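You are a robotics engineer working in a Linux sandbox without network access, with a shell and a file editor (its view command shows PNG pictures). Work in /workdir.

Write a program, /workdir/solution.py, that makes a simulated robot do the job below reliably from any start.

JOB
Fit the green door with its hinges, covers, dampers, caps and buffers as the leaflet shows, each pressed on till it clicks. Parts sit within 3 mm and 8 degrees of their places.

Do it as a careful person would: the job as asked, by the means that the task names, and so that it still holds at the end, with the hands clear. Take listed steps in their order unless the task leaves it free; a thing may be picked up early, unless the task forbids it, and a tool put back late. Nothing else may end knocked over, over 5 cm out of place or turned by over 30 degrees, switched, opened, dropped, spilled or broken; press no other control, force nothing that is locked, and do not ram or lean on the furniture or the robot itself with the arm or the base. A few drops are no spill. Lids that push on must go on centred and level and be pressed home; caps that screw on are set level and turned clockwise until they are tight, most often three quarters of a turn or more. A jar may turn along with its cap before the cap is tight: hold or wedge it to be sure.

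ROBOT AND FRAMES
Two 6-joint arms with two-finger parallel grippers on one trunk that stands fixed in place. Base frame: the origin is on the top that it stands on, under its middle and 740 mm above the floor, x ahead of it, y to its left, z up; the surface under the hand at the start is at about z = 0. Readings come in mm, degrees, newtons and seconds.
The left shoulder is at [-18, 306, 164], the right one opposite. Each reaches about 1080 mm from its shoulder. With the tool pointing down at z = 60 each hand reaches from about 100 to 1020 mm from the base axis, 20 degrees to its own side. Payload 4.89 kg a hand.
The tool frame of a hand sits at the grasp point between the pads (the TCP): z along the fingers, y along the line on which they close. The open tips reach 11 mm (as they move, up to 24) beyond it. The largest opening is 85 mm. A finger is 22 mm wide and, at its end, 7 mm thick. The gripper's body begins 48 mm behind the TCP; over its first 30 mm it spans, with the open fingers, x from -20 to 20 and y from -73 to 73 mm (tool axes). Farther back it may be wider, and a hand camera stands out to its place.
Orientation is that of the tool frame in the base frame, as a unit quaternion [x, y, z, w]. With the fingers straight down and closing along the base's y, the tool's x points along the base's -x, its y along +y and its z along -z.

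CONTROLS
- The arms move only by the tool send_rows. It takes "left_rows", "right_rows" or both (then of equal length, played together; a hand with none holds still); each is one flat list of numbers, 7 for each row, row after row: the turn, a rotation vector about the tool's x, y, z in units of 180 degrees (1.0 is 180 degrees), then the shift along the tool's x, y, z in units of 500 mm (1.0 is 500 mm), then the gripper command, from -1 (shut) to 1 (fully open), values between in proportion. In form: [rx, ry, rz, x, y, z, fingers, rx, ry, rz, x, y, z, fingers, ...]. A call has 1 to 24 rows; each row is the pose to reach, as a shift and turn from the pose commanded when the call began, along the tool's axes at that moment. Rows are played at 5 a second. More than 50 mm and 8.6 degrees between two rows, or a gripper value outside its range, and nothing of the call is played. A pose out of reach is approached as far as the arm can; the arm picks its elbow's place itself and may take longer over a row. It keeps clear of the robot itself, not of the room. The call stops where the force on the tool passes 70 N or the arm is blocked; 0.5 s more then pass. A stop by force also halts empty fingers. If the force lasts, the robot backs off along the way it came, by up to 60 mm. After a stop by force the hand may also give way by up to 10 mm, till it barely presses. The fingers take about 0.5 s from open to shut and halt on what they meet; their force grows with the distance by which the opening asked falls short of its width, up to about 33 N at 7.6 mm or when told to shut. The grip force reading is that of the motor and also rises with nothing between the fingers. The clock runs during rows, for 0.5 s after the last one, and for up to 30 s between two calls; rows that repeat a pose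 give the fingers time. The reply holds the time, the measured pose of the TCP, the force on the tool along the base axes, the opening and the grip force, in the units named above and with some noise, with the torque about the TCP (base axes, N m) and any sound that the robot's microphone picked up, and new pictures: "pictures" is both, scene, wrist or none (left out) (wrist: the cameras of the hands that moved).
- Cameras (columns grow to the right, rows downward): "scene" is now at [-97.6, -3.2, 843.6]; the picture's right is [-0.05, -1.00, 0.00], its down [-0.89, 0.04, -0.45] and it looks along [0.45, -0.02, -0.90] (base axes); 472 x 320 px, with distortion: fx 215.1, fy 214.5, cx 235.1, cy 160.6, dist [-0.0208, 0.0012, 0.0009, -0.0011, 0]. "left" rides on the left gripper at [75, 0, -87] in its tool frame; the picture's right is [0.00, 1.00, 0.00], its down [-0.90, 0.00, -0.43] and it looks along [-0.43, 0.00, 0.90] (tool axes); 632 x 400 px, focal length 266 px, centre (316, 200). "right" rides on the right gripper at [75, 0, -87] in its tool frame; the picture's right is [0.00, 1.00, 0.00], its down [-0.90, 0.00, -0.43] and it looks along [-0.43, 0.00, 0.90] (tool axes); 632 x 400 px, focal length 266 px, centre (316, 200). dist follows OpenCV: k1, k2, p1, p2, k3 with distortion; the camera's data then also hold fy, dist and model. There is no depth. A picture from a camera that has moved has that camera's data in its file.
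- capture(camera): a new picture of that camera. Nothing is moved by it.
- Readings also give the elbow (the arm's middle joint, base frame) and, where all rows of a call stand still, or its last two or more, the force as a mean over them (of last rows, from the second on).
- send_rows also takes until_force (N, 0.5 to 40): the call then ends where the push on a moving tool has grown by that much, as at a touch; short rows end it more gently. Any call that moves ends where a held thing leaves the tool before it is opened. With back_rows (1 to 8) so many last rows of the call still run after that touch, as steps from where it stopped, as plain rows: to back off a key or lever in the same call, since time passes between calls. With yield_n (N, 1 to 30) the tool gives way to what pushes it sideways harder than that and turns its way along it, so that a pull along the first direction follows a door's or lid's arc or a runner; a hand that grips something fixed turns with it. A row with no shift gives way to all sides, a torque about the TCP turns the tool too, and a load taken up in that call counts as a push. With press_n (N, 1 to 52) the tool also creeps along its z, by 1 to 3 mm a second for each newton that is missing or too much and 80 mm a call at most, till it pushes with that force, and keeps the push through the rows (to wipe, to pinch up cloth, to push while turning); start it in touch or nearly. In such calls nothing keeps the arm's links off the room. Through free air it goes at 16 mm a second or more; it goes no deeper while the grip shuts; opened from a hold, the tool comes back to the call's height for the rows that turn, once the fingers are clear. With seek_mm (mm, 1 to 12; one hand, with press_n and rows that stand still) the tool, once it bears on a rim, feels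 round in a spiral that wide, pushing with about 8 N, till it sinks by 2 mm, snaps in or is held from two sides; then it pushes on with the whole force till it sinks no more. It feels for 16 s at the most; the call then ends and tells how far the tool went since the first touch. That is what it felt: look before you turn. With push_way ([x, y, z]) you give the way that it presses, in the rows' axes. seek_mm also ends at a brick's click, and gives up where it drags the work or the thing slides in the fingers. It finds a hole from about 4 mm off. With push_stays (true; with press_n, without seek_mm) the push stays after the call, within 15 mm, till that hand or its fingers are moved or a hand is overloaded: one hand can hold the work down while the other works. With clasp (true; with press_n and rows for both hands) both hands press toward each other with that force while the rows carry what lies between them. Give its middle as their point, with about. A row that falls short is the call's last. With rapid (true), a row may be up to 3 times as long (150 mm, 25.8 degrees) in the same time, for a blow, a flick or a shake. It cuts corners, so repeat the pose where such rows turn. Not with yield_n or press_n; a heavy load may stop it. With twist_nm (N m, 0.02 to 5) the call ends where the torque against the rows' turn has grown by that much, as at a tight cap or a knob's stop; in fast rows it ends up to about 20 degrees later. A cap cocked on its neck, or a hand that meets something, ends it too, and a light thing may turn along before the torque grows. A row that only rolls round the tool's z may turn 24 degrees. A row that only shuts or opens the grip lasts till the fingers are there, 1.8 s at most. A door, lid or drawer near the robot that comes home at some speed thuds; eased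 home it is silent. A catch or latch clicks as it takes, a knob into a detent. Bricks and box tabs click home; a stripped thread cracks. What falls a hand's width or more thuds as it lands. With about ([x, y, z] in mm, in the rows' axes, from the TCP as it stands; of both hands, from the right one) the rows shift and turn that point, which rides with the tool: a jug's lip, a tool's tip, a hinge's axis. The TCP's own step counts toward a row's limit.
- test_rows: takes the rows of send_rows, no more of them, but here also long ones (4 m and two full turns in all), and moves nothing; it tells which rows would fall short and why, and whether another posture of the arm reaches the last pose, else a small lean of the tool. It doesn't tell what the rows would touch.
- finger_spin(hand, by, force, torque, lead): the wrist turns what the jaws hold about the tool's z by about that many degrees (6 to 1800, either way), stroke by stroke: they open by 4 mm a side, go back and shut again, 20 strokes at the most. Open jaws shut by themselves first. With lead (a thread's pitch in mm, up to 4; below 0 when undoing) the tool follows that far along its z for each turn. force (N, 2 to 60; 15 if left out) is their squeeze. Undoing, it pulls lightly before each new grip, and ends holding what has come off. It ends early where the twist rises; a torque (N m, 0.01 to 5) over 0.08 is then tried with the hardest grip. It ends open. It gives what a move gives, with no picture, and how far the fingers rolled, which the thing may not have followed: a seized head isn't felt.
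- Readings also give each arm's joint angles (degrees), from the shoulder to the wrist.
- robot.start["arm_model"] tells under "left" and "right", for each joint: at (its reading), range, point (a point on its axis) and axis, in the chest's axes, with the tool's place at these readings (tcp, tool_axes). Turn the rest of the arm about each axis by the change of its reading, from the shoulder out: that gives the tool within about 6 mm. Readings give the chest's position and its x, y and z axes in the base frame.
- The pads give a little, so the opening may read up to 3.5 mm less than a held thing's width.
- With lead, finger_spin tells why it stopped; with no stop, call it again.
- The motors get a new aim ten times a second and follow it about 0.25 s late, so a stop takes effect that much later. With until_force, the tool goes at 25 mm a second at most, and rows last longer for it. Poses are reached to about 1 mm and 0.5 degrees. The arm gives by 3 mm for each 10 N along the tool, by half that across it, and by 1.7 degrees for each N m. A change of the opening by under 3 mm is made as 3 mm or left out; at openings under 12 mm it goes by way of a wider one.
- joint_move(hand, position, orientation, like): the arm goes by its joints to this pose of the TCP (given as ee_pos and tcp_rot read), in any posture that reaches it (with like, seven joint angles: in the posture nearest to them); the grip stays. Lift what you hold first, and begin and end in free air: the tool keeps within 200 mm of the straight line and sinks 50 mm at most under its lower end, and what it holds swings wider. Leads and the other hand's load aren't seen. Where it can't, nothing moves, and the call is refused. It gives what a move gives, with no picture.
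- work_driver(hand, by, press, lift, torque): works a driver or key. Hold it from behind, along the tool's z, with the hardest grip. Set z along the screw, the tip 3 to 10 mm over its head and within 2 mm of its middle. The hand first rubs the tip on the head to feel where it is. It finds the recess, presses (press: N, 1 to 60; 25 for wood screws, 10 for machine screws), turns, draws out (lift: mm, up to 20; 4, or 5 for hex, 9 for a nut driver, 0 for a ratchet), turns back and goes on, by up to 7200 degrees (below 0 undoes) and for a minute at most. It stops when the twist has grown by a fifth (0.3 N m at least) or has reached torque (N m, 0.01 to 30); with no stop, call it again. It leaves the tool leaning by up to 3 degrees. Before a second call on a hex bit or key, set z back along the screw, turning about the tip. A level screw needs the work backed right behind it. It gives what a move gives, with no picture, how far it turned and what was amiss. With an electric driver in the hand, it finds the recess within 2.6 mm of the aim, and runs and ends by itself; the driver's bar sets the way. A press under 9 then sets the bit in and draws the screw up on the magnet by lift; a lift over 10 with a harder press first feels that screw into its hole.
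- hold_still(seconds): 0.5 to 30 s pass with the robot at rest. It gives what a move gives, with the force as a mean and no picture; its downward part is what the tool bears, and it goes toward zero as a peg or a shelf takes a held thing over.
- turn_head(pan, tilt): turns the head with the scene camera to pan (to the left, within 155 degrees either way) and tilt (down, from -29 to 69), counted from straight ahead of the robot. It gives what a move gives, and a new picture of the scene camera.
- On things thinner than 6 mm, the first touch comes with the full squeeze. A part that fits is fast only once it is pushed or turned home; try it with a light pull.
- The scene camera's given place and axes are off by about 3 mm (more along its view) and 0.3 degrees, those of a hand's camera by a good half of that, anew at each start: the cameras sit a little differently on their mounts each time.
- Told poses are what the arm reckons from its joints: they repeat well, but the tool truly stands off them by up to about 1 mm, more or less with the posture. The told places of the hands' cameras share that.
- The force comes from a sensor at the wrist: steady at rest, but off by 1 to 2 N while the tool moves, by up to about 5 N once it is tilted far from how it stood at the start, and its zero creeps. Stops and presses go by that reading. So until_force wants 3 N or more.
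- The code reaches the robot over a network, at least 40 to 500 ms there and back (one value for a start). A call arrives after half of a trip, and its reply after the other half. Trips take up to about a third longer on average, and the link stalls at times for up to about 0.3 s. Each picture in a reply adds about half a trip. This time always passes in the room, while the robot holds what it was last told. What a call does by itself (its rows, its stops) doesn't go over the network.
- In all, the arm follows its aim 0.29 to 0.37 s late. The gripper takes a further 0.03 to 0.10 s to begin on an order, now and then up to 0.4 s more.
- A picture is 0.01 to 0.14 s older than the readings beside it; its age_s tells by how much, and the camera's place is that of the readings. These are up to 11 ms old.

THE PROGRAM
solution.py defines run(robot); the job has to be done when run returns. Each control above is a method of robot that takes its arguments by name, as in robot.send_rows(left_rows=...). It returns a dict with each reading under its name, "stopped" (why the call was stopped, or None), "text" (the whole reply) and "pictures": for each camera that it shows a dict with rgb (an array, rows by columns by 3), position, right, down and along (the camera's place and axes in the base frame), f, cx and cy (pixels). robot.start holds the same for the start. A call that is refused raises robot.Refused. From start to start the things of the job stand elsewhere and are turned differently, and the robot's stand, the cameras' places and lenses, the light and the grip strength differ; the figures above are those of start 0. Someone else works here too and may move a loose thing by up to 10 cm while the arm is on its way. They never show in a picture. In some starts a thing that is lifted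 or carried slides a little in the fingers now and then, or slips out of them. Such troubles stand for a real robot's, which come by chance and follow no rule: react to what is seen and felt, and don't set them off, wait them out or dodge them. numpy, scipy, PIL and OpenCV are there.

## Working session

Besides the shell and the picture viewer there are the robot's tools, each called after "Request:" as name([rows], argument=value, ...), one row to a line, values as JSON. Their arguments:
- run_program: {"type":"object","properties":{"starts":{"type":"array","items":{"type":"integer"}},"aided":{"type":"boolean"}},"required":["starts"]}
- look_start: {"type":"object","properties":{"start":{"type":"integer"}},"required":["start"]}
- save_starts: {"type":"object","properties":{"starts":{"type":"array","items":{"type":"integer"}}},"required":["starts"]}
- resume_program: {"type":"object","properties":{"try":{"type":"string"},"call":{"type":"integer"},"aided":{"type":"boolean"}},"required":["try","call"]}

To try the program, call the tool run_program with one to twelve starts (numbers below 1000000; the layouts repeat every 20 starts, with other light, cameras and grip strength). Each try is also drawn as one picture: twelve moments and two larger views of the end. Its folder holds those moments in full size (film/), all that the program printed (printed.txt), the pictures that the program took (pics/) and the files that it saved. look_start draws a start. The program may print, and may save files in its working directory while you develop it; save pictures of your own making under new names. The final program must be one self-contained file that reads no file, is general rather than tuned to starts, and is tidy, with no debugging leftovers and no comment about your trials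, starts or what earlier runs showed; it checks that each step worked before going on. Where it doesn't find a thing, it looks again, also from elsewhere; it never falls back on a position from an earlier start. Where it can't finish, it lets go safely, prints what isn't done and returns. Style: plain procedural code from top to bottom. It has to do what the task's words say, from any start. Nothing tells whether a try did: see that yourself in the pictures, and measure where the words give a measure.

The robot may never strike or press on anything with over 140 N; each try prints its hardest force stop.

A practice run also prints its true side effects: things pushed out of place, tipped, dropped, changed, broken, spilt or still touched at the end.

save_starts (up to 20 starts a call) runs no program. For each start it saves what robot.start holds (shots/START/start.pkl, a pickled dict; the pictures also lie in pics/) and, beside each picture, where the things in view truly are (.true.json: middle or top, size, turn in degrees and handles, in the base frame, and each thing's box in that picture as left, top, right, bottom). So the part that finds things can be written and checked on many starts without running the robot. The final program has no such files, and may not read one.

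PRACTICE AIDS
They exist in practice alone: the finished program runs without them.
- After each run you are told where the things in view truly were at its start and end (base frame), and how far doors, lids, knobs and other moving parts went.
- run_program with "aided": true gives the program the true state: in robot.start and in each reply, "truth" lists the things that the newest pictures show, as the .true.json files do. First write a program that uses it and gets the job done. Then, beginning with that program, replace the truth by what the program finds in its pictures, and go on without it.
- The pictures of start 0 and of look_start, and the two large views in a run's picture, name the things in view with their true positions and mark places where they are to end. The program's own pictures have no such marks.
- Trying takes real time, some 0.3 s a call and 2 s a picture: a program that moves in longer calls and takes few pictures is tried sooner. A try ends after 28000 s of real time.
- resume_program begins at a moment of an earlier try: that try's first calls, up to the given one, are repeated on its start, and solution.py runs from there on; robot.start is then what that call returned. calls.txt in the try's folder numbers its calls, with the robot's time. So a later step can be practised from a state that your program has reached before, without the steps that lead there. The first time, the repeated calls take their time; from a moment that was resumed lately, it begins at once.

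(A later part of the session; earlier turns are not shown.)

```bash
cd /workdir && ls && wc -l src/*.py && cat build.sh && cat src/a_geom.py src/b_models.py
```

```text
build.sh
pics
runs
shots
solution.py
src
start0
w
  145 src/a_geom.py
  173 src/b_models.py
  306 src/c_arm.py
  238 src/d_see.py
  208 src/d_tparts.py
  199 src/e_look.py
  311 src/f_plan.py
  122 src/g_act.py
   23 src/z_run.py
 1725 total
#!/bin/bash
# build.sh            -> clean solution.py ; build.sh dev [experiment.py] -> with hooks
cd /workdir
python3 - "$@" <<'P'
import glob,sys
parts=[open(f).read().strip('\n') for f in sorted(glob.glob('src/[a-z]_*.py'))]
if len(sys.argv)>1:
    parts+= [open(f).read().strip('\n') for f in ['w/hooks.py']+sys.argv[2:]]
open('solution.py','w').write('\n\n\n'.join(parts)+'\n')
P
python3 -c "import ast;ast.parse(open('solution.py').read())" && wc -l solution.py
"""Fit a cupboard door with its hinges, covers, dampers, caps and buffers.

Lengths are in mm, angles in degrees, forces in newtons. A pose is a 4 x 4 matrix. A box is a
4 x 4 matrix that maps the cube from -1 to 1 onto it.
"""
import contextlib
import functools
import itertools
import math
from types import SimpleNamespace

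import cv2
import numpy as np
from numpy.linalg import inv, norm
from scipy.optimize import linprog
from scipy.spatial import ConvexHull
from scipy.spatial.transform import Rotation

X, Y, Z = 0, 1, 2
HANDS = ("left", "right")
OTHER = {"left": "right", "right": "left"}
W = SimpleNamespace()       # all that is known of the robot and the scene


class Setback(Exception):
    """A step did not work out; it may be tried again."""


class DoorMoved(Setback):
    """The door has to be found anew."""


class PartMissing(Setback):
    """A part has to be looked for; the second argument tells where to begin."""


class PartLost(PartMissing):
    """The fingers no longer hold their part."""


# ---------------------------------------------------------------- geometry

def turn(axis, degrees):
    a = np.radians(degrees)
    i, j = (axis + 1) % 3, (axis + 2) % 3
    T = np.zeros(np.shape(a) + (4, 4))
    T[..., axis, axis] = T[..., 3, 3] = 1
    T[..., i, i] = T[..., j, j] = np.cos(a)
    T[..., j, i] = np.sin(a)
    T[..., i, j] = -np.sin(a)
    return T


def shift(x, y, z):
    T = np.eye(4)
    T[:3, 3] = x, y, z
    return T


def spin(vector):
    T = np.eye(4)
    T[:3, :3] = Rotation.from_rotvec(vector, degrees=True).as_matrix()
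    return T


def rotation_vector(T):
    return Rotation.from_matrix(T[..., :3, :3]).as_rotvec(degrees=True)


def put(T, points):
    return np.asarray(points, float) @ T[:3, :3].T + T[:3, 3]


def unit(v):
    return v / (norm(v, axis=-1, keepdims=True) + 1e-12)


def angle(a, b):
    return math.degrees(math.acos(np.clip(unit(np.asarray(a, float)) @ unit(np.asarray(b, float)), -1, 1)))


def heading(T):
    return math.degrees(math.atan2(T[1, 0], T[0, 0]))


def apart(A, B):
    """Distance and angle between two poses."""
    return norm(A[:3, 3] - B[:3, 3]), norm(rotation_vector(inv(A) @ B))


def box(x0, x1, y0, y1, z0, z1):
    return shift((x0 + x1) / 2, (y0 + y1) / 2, (z0 + z1) / 2) @ np.diag(
        [abs(x1 - x0) / 2, abs(y1 - y0) / 2, abs(z1 - z0) / 2, 1])


CUBE = np.array(list(itertools.product((-1.0, 1.0), repeat=3)))
NO_BOXES = np.zeros((0, 4, 4))
DOWN = np.diag([-1.0, 1, -1, 1])        # the tool with its fingers straight down
UP = np.array([0.0, 0, 1])


def corners(boxes):
    return CUBE @ boxes[..., :3, :3].swapaxes(-1, -2) + boxes[..., None, :3, 3]


def point_gaps(points, boxes):
    """Distance of each point from each box, negative inside."""
    half = norm(boxes[:, :3, :3], axis=1)
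    axes = (boxes[:, :3, :3] / half[:, None]).transpose(1, 0, 2)
    local = (points @ axes.reshape(3, -1)).reshape(points.shape[:-1] + half.shape)
    out = np.abs(local - np.einsum("mi,imj->mj", boxes[:, :3, 3], axes)) - half
    over = np.maximum(out, 0)
    return np.sqrt(np.einsum("...i,...i", over, over)) + np.minimum(out.max(-1), 0)


def box_gap(A, B, far=25.0):
    """The least gap between two sets of boxes (by separating axes), up to `far`."""
    if not len(A) or not len(B):
        return far
    radius = norm(A[:, :3, :3], axis=(1, 2))
    i, j = np.nonzero(point_gaps(A[:, :3, 3], B) < radius[:, None] + far)
    if not len(i):
        return far
    a, b = A[i, :3, :3], B[j, :3, :3]
    ea, eb = a.swapaxes(1, 2), b.swapaxes(1, 2)
    axes = unit(np.concatenate([ea, eb, np.cross(ea[:, :, None], eb[:, None]).reshape(-1, 9, 3)], 1))
    gap = (np.abs(axes @ (A[i, :3, 3:] - B[j, :3, 3:]))[..., 0]
           - np.abs(axes @ a).sum(2) - np.abs(axes @ b).sum(2))
    return min(far, np.where(norm(axes, axis=2) > 0.99, gap, -np.inf).max(1).min())


def behind_boxes(points, eye, boxes):
    """Which of the points are hidden from the eye by one of the boxes."""
    if not len(boxes) or not len(points):
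        return np.zeros(len(points), bool)
    middle = points.mean(0)
    line = eye + np.linspace(0, 1, 12)[:, None] * (middle - eye)
    slack = norm(points - middle, axis=1).max() + norm(middle - eye) / 20
    back = inv(boxes[point_gaps(line, boxes).min(0) < slack])
    start = (back[:, :3, :3] @ eye + back[:, :3, 3])[:, None]
    way = (points - eye) @ back[:, :3, :3].swapaxes(1, 2) + 1e-12
    a, b = (-1 - start) / way, (1 - start) / way
    return (np.maximum(np.minimum(a, b).max(2), 0) < np.minimum(np.maximum(a, b).min(2), 1)).any(0)


# ---------------------------------------------------------------- shapes of the things

def solid(points, rounding=0.0):
    points = np.array(points, float)
    hull = ConvexHull(points)
    low, high = points.min(0), points.max(0)
    return SimpleNamespace(points=points, hull=hull, rounding=rounding,
                           planes=np.unique(hull.equations.round(5) + 0.0, axis=0),
                           box=box(low[X], high[X], low[Y], high[Y], low[Z], high[Z]))


def block(x0, x1, y0, y1, z0, z1, rounding=0.0):
    return solid(list(itertools.product((x0, x1), (y0, y1), (z0, z1))), rounding)


def circle(radius, count):
    a = np.arange(count) * 2 * np.pi / count
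    return radius * np.c_[np.cos(a), np.sin(a)]


def peg(x, y, z0, z1, r0, r1, count=20, rounding=0.0):
    return solid([(x + a, y + b, z) for z, r in ((z0, r0), (z1, r1)) for a, b in circle(r, count)], rounding)


def prism(outline, half_width):
    return solid([(x, y, z) for x, z in outline for y in (-half_width, half_width)])


def disc(x, y, z, radius, count=12):
    """Outline of a round mark, as a polygon whose sides have their middles on the circle."""
    return np.c_[circle(radius / math.cos(math.pi / count), count) + (x, y), np.full(count, z)]


def within(solids, points):
    inside = np.zeros(len(points), bool)
    for s in solids:
        inside |= (points @ s.planes[:, :3].T + s.planes[:, 3]).max(1) < 0
    return inside


SHARP, SMOOTH, SPOT, RIM = 0, 1, 2, 3


def make_model(solids, spots=(), rims=(), step=1.5):
    """A shape with points along all edges that a camera may see; spots are dark, rims of any shade."""
    rows = []

    def along(a, b):
        count = max(1, round(norm(b - a) / step))
        return a + np.outer((np.arange(count) + 0.5) / count, b - a)

    for s in solids:
        for i, triangle in enumerate(s.hull.simplices):
            for k, j in enumerate(s.hull.neighbors[i]):
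                n1, n2 = s.hull.equations[i, :3], s.hull.equations[j, :3]
                if j < i or n1 @ n2 > 0.9999:
                    continue
                a, b = s.points[np.delete(triangle, k)]
                points = along(a, b)
                for p, q in ((n1, n2), (n2, n1)):
                    points = points[~within(solids, points + 0.2 * unit(p - q * (p @ q)) - 0.02 * q)]
                style = (SHARP, s.rounding) if n1 @ n2 < 0.8 else (SMOOTH, 0)
                rows += [np.r_[p, unit(b - a), n1, n2, style] for p in points]
    for outlines, style in ((spots, SPOT), (rims, RIM)):
        for outline in outlines:
            for a, b in zip(outline, np.roll(outline, -1, 0)):
                rows += [np.r_[p, unit(b - a), UP, UP, style, 0] for p in along(a, b)]
    rows = np.array(rows)
    points = np.concatenate([s.points for s in solids])
    middle = (points.min(0) + points.max(0)) / 2
    return SimpleNamespace(solids=solids, boxes=np.array([s.box for s in solids]), points=points, middle=middle,
                           radius=norm(points - middle, axis=1).max(), at=rows[:, :3], along=rows[:, 3:6],
                           n1=rows[:, 6:9], n2=rows[:, 9:12], style=rows[:, 12], rounding=rows[:, 13:])


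# The door and the board have their long sides along x. The door's origin is on its top, the board's on the
# table. A hinge's origin is the middle of its cup, level with the door's top; its arm runs along x.
DOOR_THICKNESS, BOARD_TOP, STRIP_TOP, JIG_TOP = 19.0, 9.0, 15.0, 25.0
CUPS = [shift(x, 72.5, 0) @ turn(Z, 90) for x in (-115, 115)]
BUFFER_HOLES = [shift(x, -73, 0) for x in (-158, 158)]
JIG_BORES = [shift(x, 54.6, JIG_TOP) @ turn(Z, 90) for x in (-258, 258)]
HINGE_DOTS = [(-6, -24, 2, 2.85), (-6, 24, 2, 2.85), (60, 0, 22, 3.95), (74, 0, 22, 2.9)]
HINGE_SLOT = np.array([(25, -4, 22), (43, -4, 22), (43, 4, 22), (25, 4, 22.0)])

MODELS = {
    "door": make_model(
        [block(-180, 180, -95, 95, -DOOR_THICKNESS, 0)],
        [disc(*put(cup, (-6, y, 0)), 4) for cup in CUPS for y in (-24, 24)]
        + [disc(*hole[:3, 3], 4) for hole in BUFFER_HOLES],
        [disc(*cup[:3, 3], 17.6, 32) for cup in CUPS], step=6),
    "board": make_model(
        [block(-400, 400, -150, 150, 0, BOARD_TOP)]
        + [block(s * 100, s * 140, -125, 55, BOARD_TOP, STRIP_TOP) for s in (-1, 1)]
        + [block(s * 215, s * 385, 25, 95, BOARD_TOP, JIG_TOP) for s in (-1, 1)],
        [disc(*put(bore, (-6, y, 0)), 4) for bore in JIG_BORES for y in (-24, 24)]
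        + [disc(x, 55, JIG_TOP, 4) for x in (-353, 353)],
        [disc(*bore[:3, 3], 17.8, 24) for bore in JIG_BORES], step=8),
    "hinge": make_model(
        [block(-18, 1, -31, 31, 0, 2), block(17, 83, -8, 8, 8, 22, 0.7), peg(0, 0, -11, 0, 17.2, 17.2, 24),
         peg(-6, -24, -9, 0, 3.8, 3.8, 12), peg(-6, 24, -9, 0, 3.8, 3.8, 12),
         prism([(4.5, 1), (4.5, 7), (7, 12.5), (11, 17), (17, 19.5), (17, 1)], 7.2),
         prism([(17, 1), (26, 1), (29.5, 8), (17, 8)], 7.2)],
        [disc(*dot) for dot in HINGE_DOTS] + [HINGE_SLOT], step=2),
    "cover": make_model(
        [block(-11.5, 11.5, -34.5, 34.5, -2, 4, 1.0),
         block(-11.5, 11.5, -34.5, -31.5, -4, -2), block(-11.5, 11.5, 31.5, 34.5, -4, -2)]),
    "damper": make_model(
        [block(-14, 14, -11.5, 11.5, -1.5, 10.5, 1.2),
         block(-14, 14, -11.5, -8.5, -10.5, -1.5), block(-14, 14, 8.5, 11.5, -10.5, -1.5),
         solid([(x, a, 4.5 + b) for x in (-25, -14) for a, b in circle(3.5, 16)])]),
    "cap": make_model(
        [block(-15, 15, -11.2, 11.2, 3, 6, 0.5), block(-15, 15, -11.2, -8.4, -6, 3), block(-15, 15, 8.4, 11.2, -6, 3)]),
    "buffer": make_model([peg(0, 0, 0, 9, 7, 6.5), peg(0, 0, -9, 0, 3.8, 3.8)]),
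}

# What stands round the board, in the board's axes.
LEAFLET = shift(0, 163, 0) @ turn(X, -28.7) @ box(-212, 212, 0, 10, 0, 305)
SURROUNDINGS = np.array([
    box(-700, 1500, -450, 400, -100, 0),        # table
    LEAFLET, box(-212, 212, 260, 400, 0, 170),  # leaflet and its stand
    box(-700, 1500, 365, 600, 0, 1200),         # wall behind
    box(-800, -590, -1200, 400, 0, 1200),       # wall to the left
    box(-700, 1500, 105, 400, 620, 1200), box(-700, 1500, 240, 400, 480, 620),      # shelf and its brackets
    box(545, 1500, -340, 400, 0, 60), box(680, 1500, -340, 400, 0, 170),            # the next bench
    box(620, 1500, 85, 400, 0, 130), box(620, 1500, 150, 400, 0, 275),              # and its leaflet
])
HEAD_POST = np.array([box(-50, 50, -50, 50, 0, 70), box(-110, 80, -30, 30, 65, 110),
                      shift(-2, 0, 100) @ turn(Y, -9) @ box(-26, 26, -26, 26, 0, 700),
                      box(-220, -40, -90, 90, 740, 950)])


# The board with the wide bores of its jigs left open.
BOARD_BOXES = np.array(
    [*MODELS["board"].boxes[:3]]
    + [box(s * x0, s * x1, y0, y1, BOARD_TOP, z) for s in (-1, 1) for x0, x1, y0, y1, z in (
        (215, 240, 25, 95, JIG_TOP), (276, 385, 25, 95, JIG_TOP), (240, 276, 25, 36.6, JIG_TOP),
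        (240, 276, 72.6, 95, JIG_TOP), (240, 276, 36, 73, JIG_TOP - 13))]
    + [bore @ turn(Z, a) @ box(17.8, 26, -8, 8, -13, 0) for bore in JIG_BORES for a in range(0, 360, 30) if a % 90])

# Where each kind of part belongs on the door.
SEATS = {
    "hinge": CUPS,
    "cover": [cup @ shift(-8.5, 0, 4) for cup in CUPS],
    "damper": [cup @ shift(34, 0, 23.5) for cup in CUPS],
    "cap": [cup @ shift(67, 0, 19) for cup in CUPS],
    "buffer": BUFFER_HOLES,
}


def assembly():
    """The door and the parts that are fast on it, as one shape."""
    pieces = [(MODELS["door"], np.eye(4))] + [(MODELS[p.kind], p.seat) for p in W.parts if p.seat is not None]
    whole = SimpleNamespace(middle=MODELS["door"].middle, at=np.concatenate([put(T, m.at) for m, T in pieces]))
    whole.solids = [SimpleNamespace(planes=s.planes @ inv(T)) for m, T in pieces for s in m.solids]
    for name in "along", "n1", "n2":
        setattr(whole, name, np.concatenate([getattr(m, name) @ T[:3, :3].T for m, T in pieces]))
    for name in "style", "rounding":
        setattr(whole, name, np.concatenate([getattr(m, name) for m, _ in pieces]))
    return whole


def fixed_boxes():
    return np.concatenate([W.board @ SURROUNDINGS, HEAD_POST, W.board @ BOARD_BOXES])


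def part_boxes(parts):
    return np.concatenate([NO_BOXES] + [p.pose @ MODELS[p.kind].boxes for p in parts if p.pose is not None])


def scene_boxes(without=None):
    """Boxes round all that stands on or by the table, but for the part named."""
    door = NO_BOXES if W.door is None else W.door @ MODELS["door"].boxes
    return np.concatenate([fixed_boxes(), door, part_boxes(p for p in W.parts if p is not without)])
```

```bash
cd /workdir && cat src/c_arm.py src/d_see.py
```

```text
# ---------------------------------------------------------------- the arms

# The left arm; the right one is its mirror image.
SHOULDER = np.array([60.0, 420, 164])
UPPER_ARM, FOREARM, SIDE_STEP, WRIST, TOOL = 425.0, 392.0, 134.0, 100.0, 242.0
JOINT_LOW = np.array([-100.0, -75, 12, -20, 22, -171])
JOINT_HIGH = np.array([150.0, 105, 160, 265, 158, 171])
MIRROR = np.diag([1.0, -1, 1, 1])
CAMERA = shift(75, 0, -86.7) @ turn(Y, -25.5) @ turn(Z, 90)
FULL_OPEN = 85.0

# Balls round each link: their middles in the link's frame, and their radii.
LINK_BALLS = [
    [(0, 0, -150, 78), (0, 0, -100, 62), (0, 0, -50, 61), (0, 0, 5, 61)] + [(0, -s, 0, 61) for s in (50, 100, 155)],
    [(0, -138, z, 52) for z in range(50, 400, 45)] + [(0, -s, UPPER_ARM, 58) for s in (7, 55, 105, 150)],
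    [(0, -7, z, 42) for z in range(70, 380, 38)] + [(0, -s, FOREARM, 43) for s in (-15, 20, 60, 100)],
    [(x, 0, 0, 43) for x in (-12, 25, 65, 105)],
    [(0, 0, z, 42) for z in (-262, -225, -195, -165, -140, -118)],
]
RADII = np.array([ball[3] for link in LINK_BALLS for ball in link], float)
LINK_OF = np.array([i for i, link in enumerate(LINK_BALLS) for _ in link])


def tip_reach(opening):
    """How far the fingertips stand beyond the tool's origin."""
    return math.sqrt(57.15 ** 2 - (opening / 2 - 5.35) ** 2) - 32.7


def gripper_boxes(opening):
    half, tip = opening / 2, tip_reach(opening)

    def link(y0, z0, y1, z1, thickness, width):
        length = math.hypot(y1 - y0, z1 - z0)
        return shift(0, y0, z0) @ turn(X, math.degrees(math.atan2(y0 - y1, z1 - z0))) @ box(
            -width / 2, width / 2, -thickness / 2, thickness / 2, -5, length + 5)

    elbow = np.interp(opening, (0, 23, 50, 85), (54, 58, 61, 63)), np.interp(opening, (0, 85), (-62, -85))
    finger = np.array([
        box(-11, 11, half, half + 6.5, tip - 38, tip), box(-10.5, 10.5, half + 6.5, half + 13, tip - 38, tip - 6),
        box(-14, 14, half + 1, half + 31, tip - 52, tip - 38),
        link(half + 25, tip - 47, *elbow, 14, 26), link(half + 7.5, tip - 48, 13, -80, 12, 39)])
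    body = [box(-16, 16, -42, 42, -102, -47), box(-36, 36, -36, 36, -156, -102), box(-57, -30, -18, 18, -119, -81),
            box(61, 96, -16, 16, -114, -82), box(36, 66, -8, 8, -126, -102)]
    return np.concatenate([finger, turn(Z, 180) @ finger, body])


def hand_balls(opening, load=None):
    """Balls round the gripper and the part that it carries, in the tool's frame."""
    half, tip = opening / 2, tip_reach(opening)
    balls = [(0, 0, -75, 36), (78, 0, -98, 26), (48, 0, -114, 16), (-43, 0, -100, 28)]
    for side in (-1, 1):
        balls += [(0, side * 48, -70, 27), (0, side * (half + 17), tip - 48, 24),
                  (0, side * (half + 6), tip - 24, 15), (0, side * (half + 4), tip - 7, 14)]
    if load is not None:
        m = MODELS[load.kind]
        cells = np.floor((m.at - m.middle) / 24 + 0.5)
        for cell in np.unique(cells, axis=0):
            points = m.at[(cells == cell).all(1)]
            middle = (points.min(0) + points.max(0)) / 2
            balls.append((*put(load.in_hand, middle), norm(points - middle, axis=1).max()))
    return np.array(balls)


def link_frames(hand, q):
    q = np.asarray(q, float)
    base = shift(*SHOULDER) @ turn(Z, -q[..., 0])
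    upper = base @ turn(Y, q[..., 1])
    fore = upper @ shift(0, 0, UPPER_ARM) @ turn(Y, q[..., 2])
    wrist = fore @ shift(0, -SIDE_STEP, FOREARM) @ turn(Y, -q[..., 3])
    tool = wrist @ shift(WRIST, 0, 0) @ turn(X, q[..., 4] - 90) @ turn(Z, q[..., 5]) @ DOWN @ shift(0, 0, TOOL)
    frames = [base, upper, fore, wrist, tool]
    return frames if hand == "left" else [MIRROR @ f for f in frames[:4]] + [MIRROR @ tool @ MIRROR]


def solve_arm(hand, T, limits=True):
    """The joint angles for a tool pose, or None."""
    if hand == "right":
        T = MIRROR @ T @ MIRROR
    wrist = T[:3, 3] - TOOL * T[:3, Z] - SHOULDER
    out = math.hypot(wrist[X], wrist[Y])
    if out < SIDE_STEP + (30 if limits else 0):
        return None
    swing = -math.degrees(math.atan2(wrist[Y], wrist[X]) + math.asin(SIDE_STEP / out))
    M = turn(Z, swing) @ T @ DOWN
    pitch = math.atan2(M[0, 2], M[2, 2])
    x = math.sqrt(out ** 2 - SIDE_STEP ** 2) - WRIST * math.cos(pitch)
    z = wrist[Z] + WRIST * math.sin(pitch)
    c = (x * x + z * z - UPPER_ARM ** 2 - FOREARM ** 2) / (2 * UPPER_ARM * FOREARM)
    if abs(c) > 1:
        return None
    elbow = math.acos(c)
    lift = math.atan2(x, z) - math.atan2(FOREARM * math.sin(elbow), UPPER_ARM + FOREARM * c)
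    q = np.r_[swing, np.degrees([lift, elbow, lift + elbow - pitch, math.acos(np.clip(M[1, 2], -1, 1)),
                                 math.atan2(M[1, 0], M[1, 1])])]
    if q[0] < JOINT_LOW[0] - 30:
        q[0] += 360
    return q if not limits or ((q > JOINT_LOW) & (q < JOINT_HIGH)).all() else None


def arm_balls(hand, q, extra):
    """Middles and radii of the balls round an arm and its hand, for one or many postures."""
    frames = link_frames(hand, q)
    local = [np.array(link, float) for link in LINK_BALLS] + [extra]
    middles = [b[:, :3] @ f[..., :3, :3].swapaxes(-1, -2) + f[..., None, :3, 3]
               for b, f in zip(local, frames + frames[-1:])]
    return np.concatenate(middles, -2), np.r_[RADII, extra[:, 3]]


def ball_gap(a, ra, b, rb):
    squares = (a * a).sum(-1)[..., None] + (b * b).sum(-1)[..., None, :] - 2 * a @ b.swapaxes(-1, -2)
    return (np.sqrt(np.maximum(squares, 0)) - ra[:, None] - rb).min((-1, -2))


def arm_gap(hand, q, extra, boxes, other=None, hand_too=True):
    """The least gap of an arm from the boxes, from itself and from the other arm's balls."""
    middles, radii = arm_balls(hand, q, extra)
    link = np.r_[LINK_OF, np.full(len(extra), 5)]
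    moving = (link > 0) & ((link < 5) | hand_too)
    gap = (point_gaps(middles[..., moving, :], boxes).min(-1) - radii[moving]).min(-1)
    for near, far in ((link <= 1, link >= 3), (link == 2, link == 5)):
        gap = np.minimum(gap, ball_gap(middles[..., near, :], radii[near], middles[..., far, :], radii[far]))
    if other is not None:
        gap = np.minimum(gap, ball_gap(middles, radii, *other) - 8)
    return gap


def tool_pose(hand):
    T = shift(*W.reading[hand + "_ee_pos"])
    T[:3, :3] = Rotation.from_quat(W.reading[hand + "_tcp_rot"]).as_matrix()
    return T


def posture(hand):
    q = solve_arm(hand, tool_pose(hand), limits=False)
    read = np.delete(W.reading[hand + "_joint angles"], 2)
    return read if q is None or np.abs(q - read).max() > 5 else q


def opening(hand):
    return W.reading[hand + "_opening"]


def standing_balls(hand):
    return arm_balls(hand, posture(hand), hand_balls(opening(hand), W.load[hand]))


def base_balls(hand):
    """The part of an arm that stays where it is, however the arm moves."""
    middles, radii = arm_balls(hand, np.zeros(6), hand_balls(0))
    return middles[:4], radii[:4]


# ---------------------------------------------------------------- moving

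def note(reading):
    W.reading = {**W.reading, "heard": None, **reading}
    W.snaps += str(reading.get("heard")).count("snap") + str(reading.get("heard")).count("click")
    return W.reading


def play(hand, poses, **options):
    """Send the poses as rows. Tells why the hand was stopped, if it was."""
    poses = list(poses)
    while poses:
        back, rows = inv(tool_pose(hand)), []
        while poses and len(rows) < 24 * 7:
            step = back @ poses[0]
            vector = rotation_vector(step)
            if rows and norm(vector) > 150:
                break
            rows += [*vector / 180, *step[:3, 3] / 500, W.grip[hand] / FULL_OPEN * 2 - 1]
            poses.pop(0)
        stopped = note(W.robot.send_rows(**{hand + "_rows": [float(v) for v in rows]}, **options))["stopped"]
        if stopped:
            return stopped
    return None


def line(start, goal, step=30.0):
    distance, degrees = apart(start, goal)
    count = max(1, math.ceil(distance / step), math.ceil(degrees / 7))
    vector, way = rotation_vector(inv(start) @ goal), goal[:3, 3] - start[:3, 3]
    return [shift(*way * k / count) @ start @ spin(vector * k / count) for k in range(1, count + 1)]


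def slide(hand, goal, step=30.0, rest=0, **options):
    """Move the tool in a straight line."""
    return play(hand, line(tool_pose(hand), goal, step) + [goal] * rest, **options)


def settle(hand, goal, tolerance=0.3):
    """Take out what is left of the error at a pose."""
    for _ in range(3):
        distance, degrees = apart(tool_pose(hand), goal)
        if distance < tolerance and degrees < 0.4:
            return
        slide(hand, goal, rest=1)


def set_fingers(hand, width, rows=2):
    W.grip[hand] = min(max(width, 0.0), FULL_OPEN)
    play(hand, [tool_pose(hand)] * rows)


def between(a, b, step=3.0):
    count = max(1, math.ceil(np.abs((b - a) * (1.5, 1.5, 1.3, 1, 1, 0.5)).max() / step))
    return a + np.outer(np.arange(1, count + 1) / count, b - a)


def find_path(hand, start, goal, extra, boxes, other):
    """Postures with free straight ways between them: direct, over the top, or by two random trees."""
    ends = arm_gap(hand, np.array([start, goal]), extra, boxes, other)
    end_tips = link_frames(hand, np.array([start, goal]))[-1][:, :3, 3]

    def free(a, b):
        q = between(a, b)
        from_ends = norm(link_frames(hand, q)[-1][:, None, :3, 3] - end_tips, axis=2)
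        wanted = np.minimum(14, (ends - 2 + 0.12 * from_ends).min(1))
        return (arm_gap(hand, q, extra, boxes, other) > wanted).all()

    def shortened(path):
        short = [path[0]]
        while len(path) > 1:
            k = next((k for k in range(len(path) - 1, 1, -1) if free(path[0], path[k])), 1)
            short.append(path[k])
            path = path[k:]
        return short

    for rise in (0, 30, 70, 130, 200):
        high = [solve_arm(hand, shift(0, 0, rise) @ link_frames(hand, q)[-1]) for q in (start, goal)]
        path = [start, *(q for q in high if rise and q is not None), goal]
        if all(free(a, b) for a, b in zip(path, path[1:])):
            return shortened(path)
    low = np.maximum(np.minimum(start, goal) - (50, 45, 45, 60, 45, 40), JOINT_LOW)
    high = np.minimum(np.maximum(start, goal) + (50, 20, 40, 60, 45, 40), JOINT_HIGH)
    trees = [[[start]], [[goal]]]
    for k in range(1500):
        aim = W.random.uniform(low, high)
        for tree in trees[k % 2], trees[1 - k % 2]:
            branch = min(tree, key=lambda b: norm(b[-1] - aim))
            if tree is trees[k % 2]:
                aim = branch[-1] + (aim - branch[-1]) * min(1, W.random.uniform(8, 45) / norm(aim - branch[-1]))
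            if not free(branch[-1], aim):
                break
            tree.append(branch + [aim])
        else:
            return shortened(trees[0][-1] + trees[1][-1][-2::-1])
    return None


def travel(hand, goal, width=None):
    """Bring an arm to a posture through free air; the other arm makes way unless it holds the door."""
    width = W.grip[hand] if width is None else width
    extra = hand_balls(opening(hand), W.load[hand])
    if W.load[hand] is None:
        extra = np.concatenate([extra, hand_balls(width)[4:]])
    boxes = scene_boxes()
    make_way(OTHER[hand], arm_balls(hand, goal, extra))
    path = find_path(hand, posture(hand), goal, extra, boxes, standing_balls(OTHER[hand]))
    if path is None and W.holder is None:
        alone = find_path(hand, posture(hand), goal, extra, boxes, base_balls(OTHER[hand]))
        if alone is not None:
            way = np.concatenate([between(a, b, 12) for a, b in zip(alone, alone[1:])])
            middles, radii = arm_balls(hand, way, extra)
            make_way(OTHER[hand], (middles.reshape(-1, 3), np.tile(radii, len(way))))
            path = find_path(hand, posture(hand), goal, extra, boxes, standing_balls(OTHER[hand]))
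    if path is None:
        raise Setback(f"the {hand} arm finds no free way")
    W.grip[hand] = width
    follow(hand, path)


def follow(hand, path):
    poses = []
    for a, b in zip(path, path[1:]):
        for step in (8, 6, 4.5, 3.5, 2.5, 1.5, 0.8):
            piece = link_frames(hand, np.vstack([a, between(a, b, step)]))[-1]
            moves = inv(piece[:-1]) @ piece[1:]
            if norm(moves[:, :3, 3], axis=1).max() < 45 and norm(rotation_vector(moves), axis=1).max() < 8:
                break
        poses += list(piece[1:])
    stopped = play(hand, poses)
    if stopped or apart(tool_pose(hand), poses[-1])[0] > 12:
        raise Setback(f"the {hand} arm did not get where it was sent: {stopped}")


RESTS = [np.array([swing, lift, elbow, lift + elbow, 90, 0.0])
         for swing in (-25, -10, 10, 35, 60, 100, 135) for lift, elbow in ((-5, 110), (-25, 120), (-40, 135))]


def make_way(hand, balls, room=30):
    """Put an idle arm to rest where it is clear of these balls."""
    if hand == W.holder or ball_gap(*standing_balls(hand), *balls) > room - 8:
        return
    start, boxes, other = posture(hand), scene_boxes(), standing_balls(OTHER[hand])
    extra = hand_balls(opening(hand), W.load[hand])
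    rests = np.array([np.r_[rest[:5], start[5]] for rest in RESTS]).clip(JOINT_LOW, JOINT_HIGH)
    gaps = ball_gap(*arm_balls(hand, rests, extra), *balls)
    costs = np.abs(rests - start).max(1) + 20 * np.maximum(room - gaps, 0) + 0.4 * np.maximum(150 - gaps, 0)
    usable = (arm_gap(hand, rests, extra, boxes, other) > 14) & (gaps > ball_gap(*standing_balls(hand), *balls) + 3)
    for rest in rests[usable][np.argsort(costs[usable])][:4]:
        path = find_path(hand, start, rest, extra, boxes, other)
        if path is not None:
            return follow(hand, path)


# ---------------------------------------------------------------- pictures

def make_view(camera, picture):
    """A picture with its camera, and the parts of the robot that may stand in its way."""
    told = shift(*picture["position"])
    u, _, v = np.linalg.svd(np.array([picture["right"], picture["down"], picture["along"]]).T)
    told[:3, :3] = u @ v
    focal = np.array([picture["f"], picture.get("fy", picture["f"])])
    centre = np.array([picture["cx"], picture["cy"]]) - 0.5
    rgb = np.ascontiguousarray(picture["rgb"])
    if picture.get("dist") is not None:
        lens = np.array([[focal[0], 0, centre[0]], [0, focal[1], centre[1]], [0, 0, 1]])
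        rgb = cv2.undistort(rgb, lens, np.array(picture["dist"], float))
    boxes, balls = [HEAD_POST[:3]], []
    for hand in HANDS:
        boxes.append(tool_pose(hand) @ gripper_boxes(opening(hand))[:11 if hand == camera else None])
        middles, radii = standing_balls(hand)
        balls.append(np.c_[middles, radii][:np.sum(LINK_OF < (3 if hand == camera else 5))])
    for hand in HANDS:
        if W.load[hand] is not None:
            boxes.append(tool_pose(hand) @ W.load[hand].in_hand @ MODELS[W.load[hand].kind].boxes)
    return SimpleNamespace(camera=camera, bare=np.concatenate(boxes[:3]), told=told, focal=focal, centre=centre, rgb=rgb,
                           image=cv2.GaussianBlur(rgb.astype(np.float32), (0, 0), 0.6),
                           boxes=np.concatenate(boxes), balls=np.concatenate(balls),
                           tool=tool_pose(camera) if camera in HANDS else None)


def take_view(camera):
    return make_view(camera, W.robot.capture(camera=camera)["pictures"][camera])


def camera_pose(view):
    return W.rise @ view.told @ W.mount[view.camera]


def project(view, points):
    """Pixels of the points, and the points in the camera's frame."""
    C = camera_pose(view)
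    local = (points - C[:3, 3]) @ C[:3, :3]
    return local[..., :2] / np.maximum(local[..., 2:], 1) * view.focal + view.centre, local


def in_sight(view, points, boxes=NO_BOXES, border=4):
    pixels, local = project(view, points)
    size = np.array(view.rgb.shape[1::-1])
    seen = (local[:, Z] > 20) & (pixels > border).all(1) & (pixels < size - border).all(1)
    eye = camera_pose(view)[:3, 3]
    seen[seen] = ~behind_boxes(points[seen], eye, np.concatenate([view.boxes, boxes]))
    rays, middles = points[seen] - eye, view.balls[:, :3] - eye
    length = norm(rays, axis=1)[:, None]
    along = rays @ middles.T / length
    nearest = along.clip(0, length)
    seen[seen] = ((middles ** 2).sum(1) - nearest * (2 * along - nearest) > view.balls[:, 3] ** 2).all(1)
    return seen


def sample(image, pixels):
    grid = np.asarray(pixels, np.float32).reshape(len(pixels), -1, 2)
    values = cv2.remap(image, grid, None, cv2.INTER_LINEAR, borderMode=cv2.BORDER_REPLICATE)
    return values.reshape(pixels.shape[:-1] + image.shape[2:])


def tints(image):
    """How much redder than green, and how much greener than blue, each pixel is."""
    logs = np.log(image + 8)
    return logs[..., 0] - logs[..., 1], logs[..., 1] - logs[..., 2]


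def above(value, limit, width):
    return np.clip((value - limit) / width + 0.5, 0, 1)


def wood(image):
    red, yellow = tints(image)
    return above(red, 0.07, 0.05) * above(yellow, 0.27, 0.1)


def green(image):
    red, yellow = tints(image)
    return above(-red, 0.1, 0.05) * above(yellow, 0.1, 0.08)


def ground_grid(frame, half_x, half_y, cell):
    x, y = np.meshgrid(np.arange(-half_x, half_x + 1, cell), np.arange(-half_y, half_y + 1, cell))
    return put(frame, np.dstack([x, y, 0 * x]))


def from_above(view, grid, image=None):
    """What a view shows at the points of a grid, and which of them it sees."""
    sparse = grid[::4, ::4]
    seen = in_sight(view, sparse.reshape(-1, 3)).reshape(sparse.shape[:2]).astype(np.uint8)
    seen = cv2.resize(cv2.erode(seen, np.ones((2, 2))), grid.shape[1::-1], interpolation=cv2.INTER_NEAREST)
    return sample(view.image if image is None else image, project(view, grid)[0]), seen


def find_rectangle(views, evidence, height, size, headings, cell=5):
    """Where a rectangle of that size takes in the most evidence, and what share of it is seen filled."""
    area = shift(380, 0, height)
    grid = ground_grid(area, 450, 750, cell)
    total, weights = 0, 0.05
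    for view in views:
        image, seen = from_above(view, grid)
        weight = seen * (1.0 if view.camera in HANDS else 0.3)
        total, weights = total + weight * evidence(image), weights + weight
    votes = (total / weights).astype(np.float32)
    best = (-np.inf, None)
    for degrees in headings:
        kernel = np.zeros((size[0] // cell + 25,) * 2, np.float32)
        outline = put(turn(Z, degrees), CUBE * (size[0] / 2, size[1] / 2, 0))[:, :2] / cell + len(kernel) // 2
        cv2.fillConvexPoly(kernel, cv2.convexHull(np.round(outline * 16).astype(np.int32)), 1, shift=4)
        scores = cv2.filter2D(votes, -1, kernel / kernel.sum(), borderType=cv2.BORDER_CONSTANT)
        if scores.max() > best[0]:
            best = scores.max(), shift(*grid[scores > scores.max() - 0.002].mean(0)) @ turn(Z, degrees)
    return best[1], best[0]


def rough_board(views):
    """The board, which lies across in front of the robot."""
    pose, share = find_rectangle(views, lambda image: 2 * wood(image) + 1.1 * green(image) - 1,
                                 BOARD_TOP, (800, 300), np.arange(-96, -83, 2))
    return shift(0, 0, -BOARD_TOP) @ pose if share > 0.04 else None


def rough_door(views):
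    """The door, up to half a turn."""
    pose, share = find_rectangle(views, lambda image: 2 * green(image) - 1,
                                 STRIP_TOP + DOOR_THICKNESS, (360, 190), range(0, 180, 2))
    return pose if share > 0.1 else None


# ---------------------------------------------------------------- fitting shapes to pictures

def edges_seen(model, pose, view, boxes=NO_BOXES, quick=False):
    """The model's edge points that a view sees, as (index, point in the model, whether on the outline).

    With `quick`, only every third point is taken, and only the shape itself hides any.
    """
    eye = put(inv(pose), camera_pose(view)[:3, 3])
    rays = eye - model.at
    front1, front2 = (rays * model.n1).sum(1) > 0, (rays * model.n2).sum(1) > 0
    k = np.flatnonzero(np.where(model.style == SMOOTH, front1 != front2, front1 | front2))[::3 if quick else 1]
    out, outline = (model.n1 + model.n2)[k], (front1 != front2)[k]
    seen = np.ones(len(k), bool)
    for s in model.solids if len(model.solids) > 1 else ():
        a, b = (model.at[k] + 0.05 * out) @ s.planes[:, :3].T + s.planes[:, 3], s.planes @ (*eye, 1)
        cut = a / (a - b + 1e-12)
        seen &= np.where(a > b, cut, 0).max(1) >= np.where(a <= b, cut, 1).min(1).clip(None, 1)
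    if quick:
        return k[seen], model.at[k][seen], outline[seen]
    across = np.cross(model.along[k], rays[k])
    across *= np.sign((across * out).sum(1))[:, None]
    points = model.at[k] + model.rounding[k] * (unit(np.where(outline[:, None], across, out)) - out)
    seen[seen] = in_sight(view, put(pose, points[seen] + 0.8 * out[seen]), boxes)
    return k[seen], points[seen], outline[seen]


def edge_lines(model, pose, view, edges):
    """Where the edge points fall in the picture, and the way across the edge there."""
    k, points, _ = edges
    pixels, local = project(view, put(pose, points))
    along = unit(project(view, put(pose, points + 0.1 * model.along[k]))[0] - pixels)
    return pixels, along, along[:, ::-1] * (1, -1), local


def edge_offsets(model, pose, view, edges, reach):
    """How far off each edge is in the picture, how clear it is, and how it moves with its point."""
    pixels, along, across, local = edge_lines(model, pose, view, edges)
    steps = np.arange(-reach - 1.5, reach + 1.6, 0.5)
    lines = pixels[:, None] + steps[:, None] * across[:, None]
    profile = sum(sample(view.image, lines + side * along[:, None]) for side in (-1, 0, 1)) / 3
    change, level, steps = profile[:, 2:] - profile[:, :-2], profile[:, 1:-1].mean(2), steps[1:-1]
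    grey = change.mean(2)
    strength = np.sqrt(grey ** 2 + 3 * ((change - grey[..., None]) ** 2).sum(2))
    strength = np.where(model.style[edges[0], None] == SPOT, np.maximum(grey, 0), strength)
    contrast = strength / (level + 20)
    peaks = (strength[:, 1:-1] >= strength[:, :-2]) & (strength[:, 1:-1] > strength[:, 2:])
    merit = peaks * np.minimum(contrast[:, 1:-1], 0.25) * np.exp(-0.5 * (steps[1:-1] / (0.6 * reach)) ** 2)
    i, j = np.arange(len(pixels)), merit.argmax(1) + 1
    a, b, c = strength[i, j - 1], strength[i, j], strength[i, j + 1]
    offset = steps[j] + 0.5 * np.clip(0.5 * (a - c) / (a - 2 * b + c - 1e-6), -0.5, 0.5)
    clear = np.clip((contrast[i, j] - 0.015) / 0.08, 0, 1) * (merit.max(1) > 0)
    slope = np.c_[across, -(across * local[:, :2]).sum(1) / local[:, Z]] * view.focal[0] / local[:, 2:]
    return offset, clear, slope, local


def nudge(step):
    """The small move for a step of a fit: a shift, and a turn as the way of a point 20 mm out."""
    return shift(*step[:3]) @ spin(np.degrees(step[3:] / 20))


FINE = (3, 2.5, 2, 1.5, 1.5)
COARSE = (6, 5, 4, 3) + FINE


def fit(model, pose, views, reaches=COARSE, boxes=NO_BOXES, hold=None, calibrate=False):
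    """Move a shape till its edges lie on those of the pictures.

    `hold` is (pose, stiffness): springs that draw the shape's six freedoms, along its own axes, to that pose.
    With `calibrate` the hand cameras are shifted on their mounts too. Gives the pose and a score of 0 to 1.
    """
    size, centre = 18 if calibrate else 6, shift(*model.middle)
    for count, reach in enumerate(reaches):
        if count % 3 == 0:
            seen = [(view, edges_seen(model, pose, view, boxes)) for view in views]
            seen = [(view, edges) for view, edges in seen if len(edges[0]) > 8]
        if not seen:
            return pose, 0.0
        slopes, offsets, clears, ranks = [], [], [], []
        for view, edges in seen:
            offset, clear, slope, local = edge_offsets(model, pose, view, edges, reach)
            own = slope @ camera_pose(view)[:3, :3].T @ pose[:3, :3]
            rows = np.zeros((len(offset), size))
            rows[:, :6] = np.c_[own, np.cross(edges[1] - model.middle, own) / 20]
            if calibrate:
                first = 6 + 6 * HANDS.index(view.camera)
                rows[:, first:first + 6] = -np.c_[slope, np.cross(local, slope) / 20]
            slopes.append(rows)
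            offsets.append(offset)
            clears.append(clear)
            ranks.append(np.where(edges[2] | (model.style[edges[0]] >= SPOT), 1, 0.5))
        slope, offset, clear, rank = (np.concatenate(a) for a in (slopes, offsets, clears, ranks))
        springs, slack = np.zeros(size), np.zeros(size)
        if hold is not None:
            away = inv(pose @ centre) @ hold[0] @ centre
            springs[:6], slack[:6] = hold[1], np.r_[away[:3, 3], 20 * np.radians(rotation_vector(away))]
        for first, hand in zip(range(6, size, 6), HANDS):
            springs[first:first + 6] = 0.3, 0.3, 0.3, 150, 150, 150
            slack[first:first + 6] = -np.r_[W.mount[hand][:3, 3], 20 * np.radians(rotation_vector(W.mount[hand]))]
        step = np.zeros(size)
        for _ in range(4):
            weight = clear * rank / (1 + ((offset - slope @ step) / (0.25 * reach)) ** 2)
            step = np.linalg.solve((slope.T * weight) @ slope + np.diag(springs + 0.3),
                                   slope.T @ (weight * offset) + springs * slack)
        pose = pose @ centre @ nudge(step[:6]) @ inv(centre)
        for first, hand in zip(range(6, size, 6), HANDS):
            W.mount[hand] = W.mount[hand] @ nudge(step[first:first + 6])
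    match = clear * np.exp(-0.5 * ((offset - slope @ step) / 0.7) ** 2)
    return pose, float((rank * match).sum() / (rank.sum() + 10))
```

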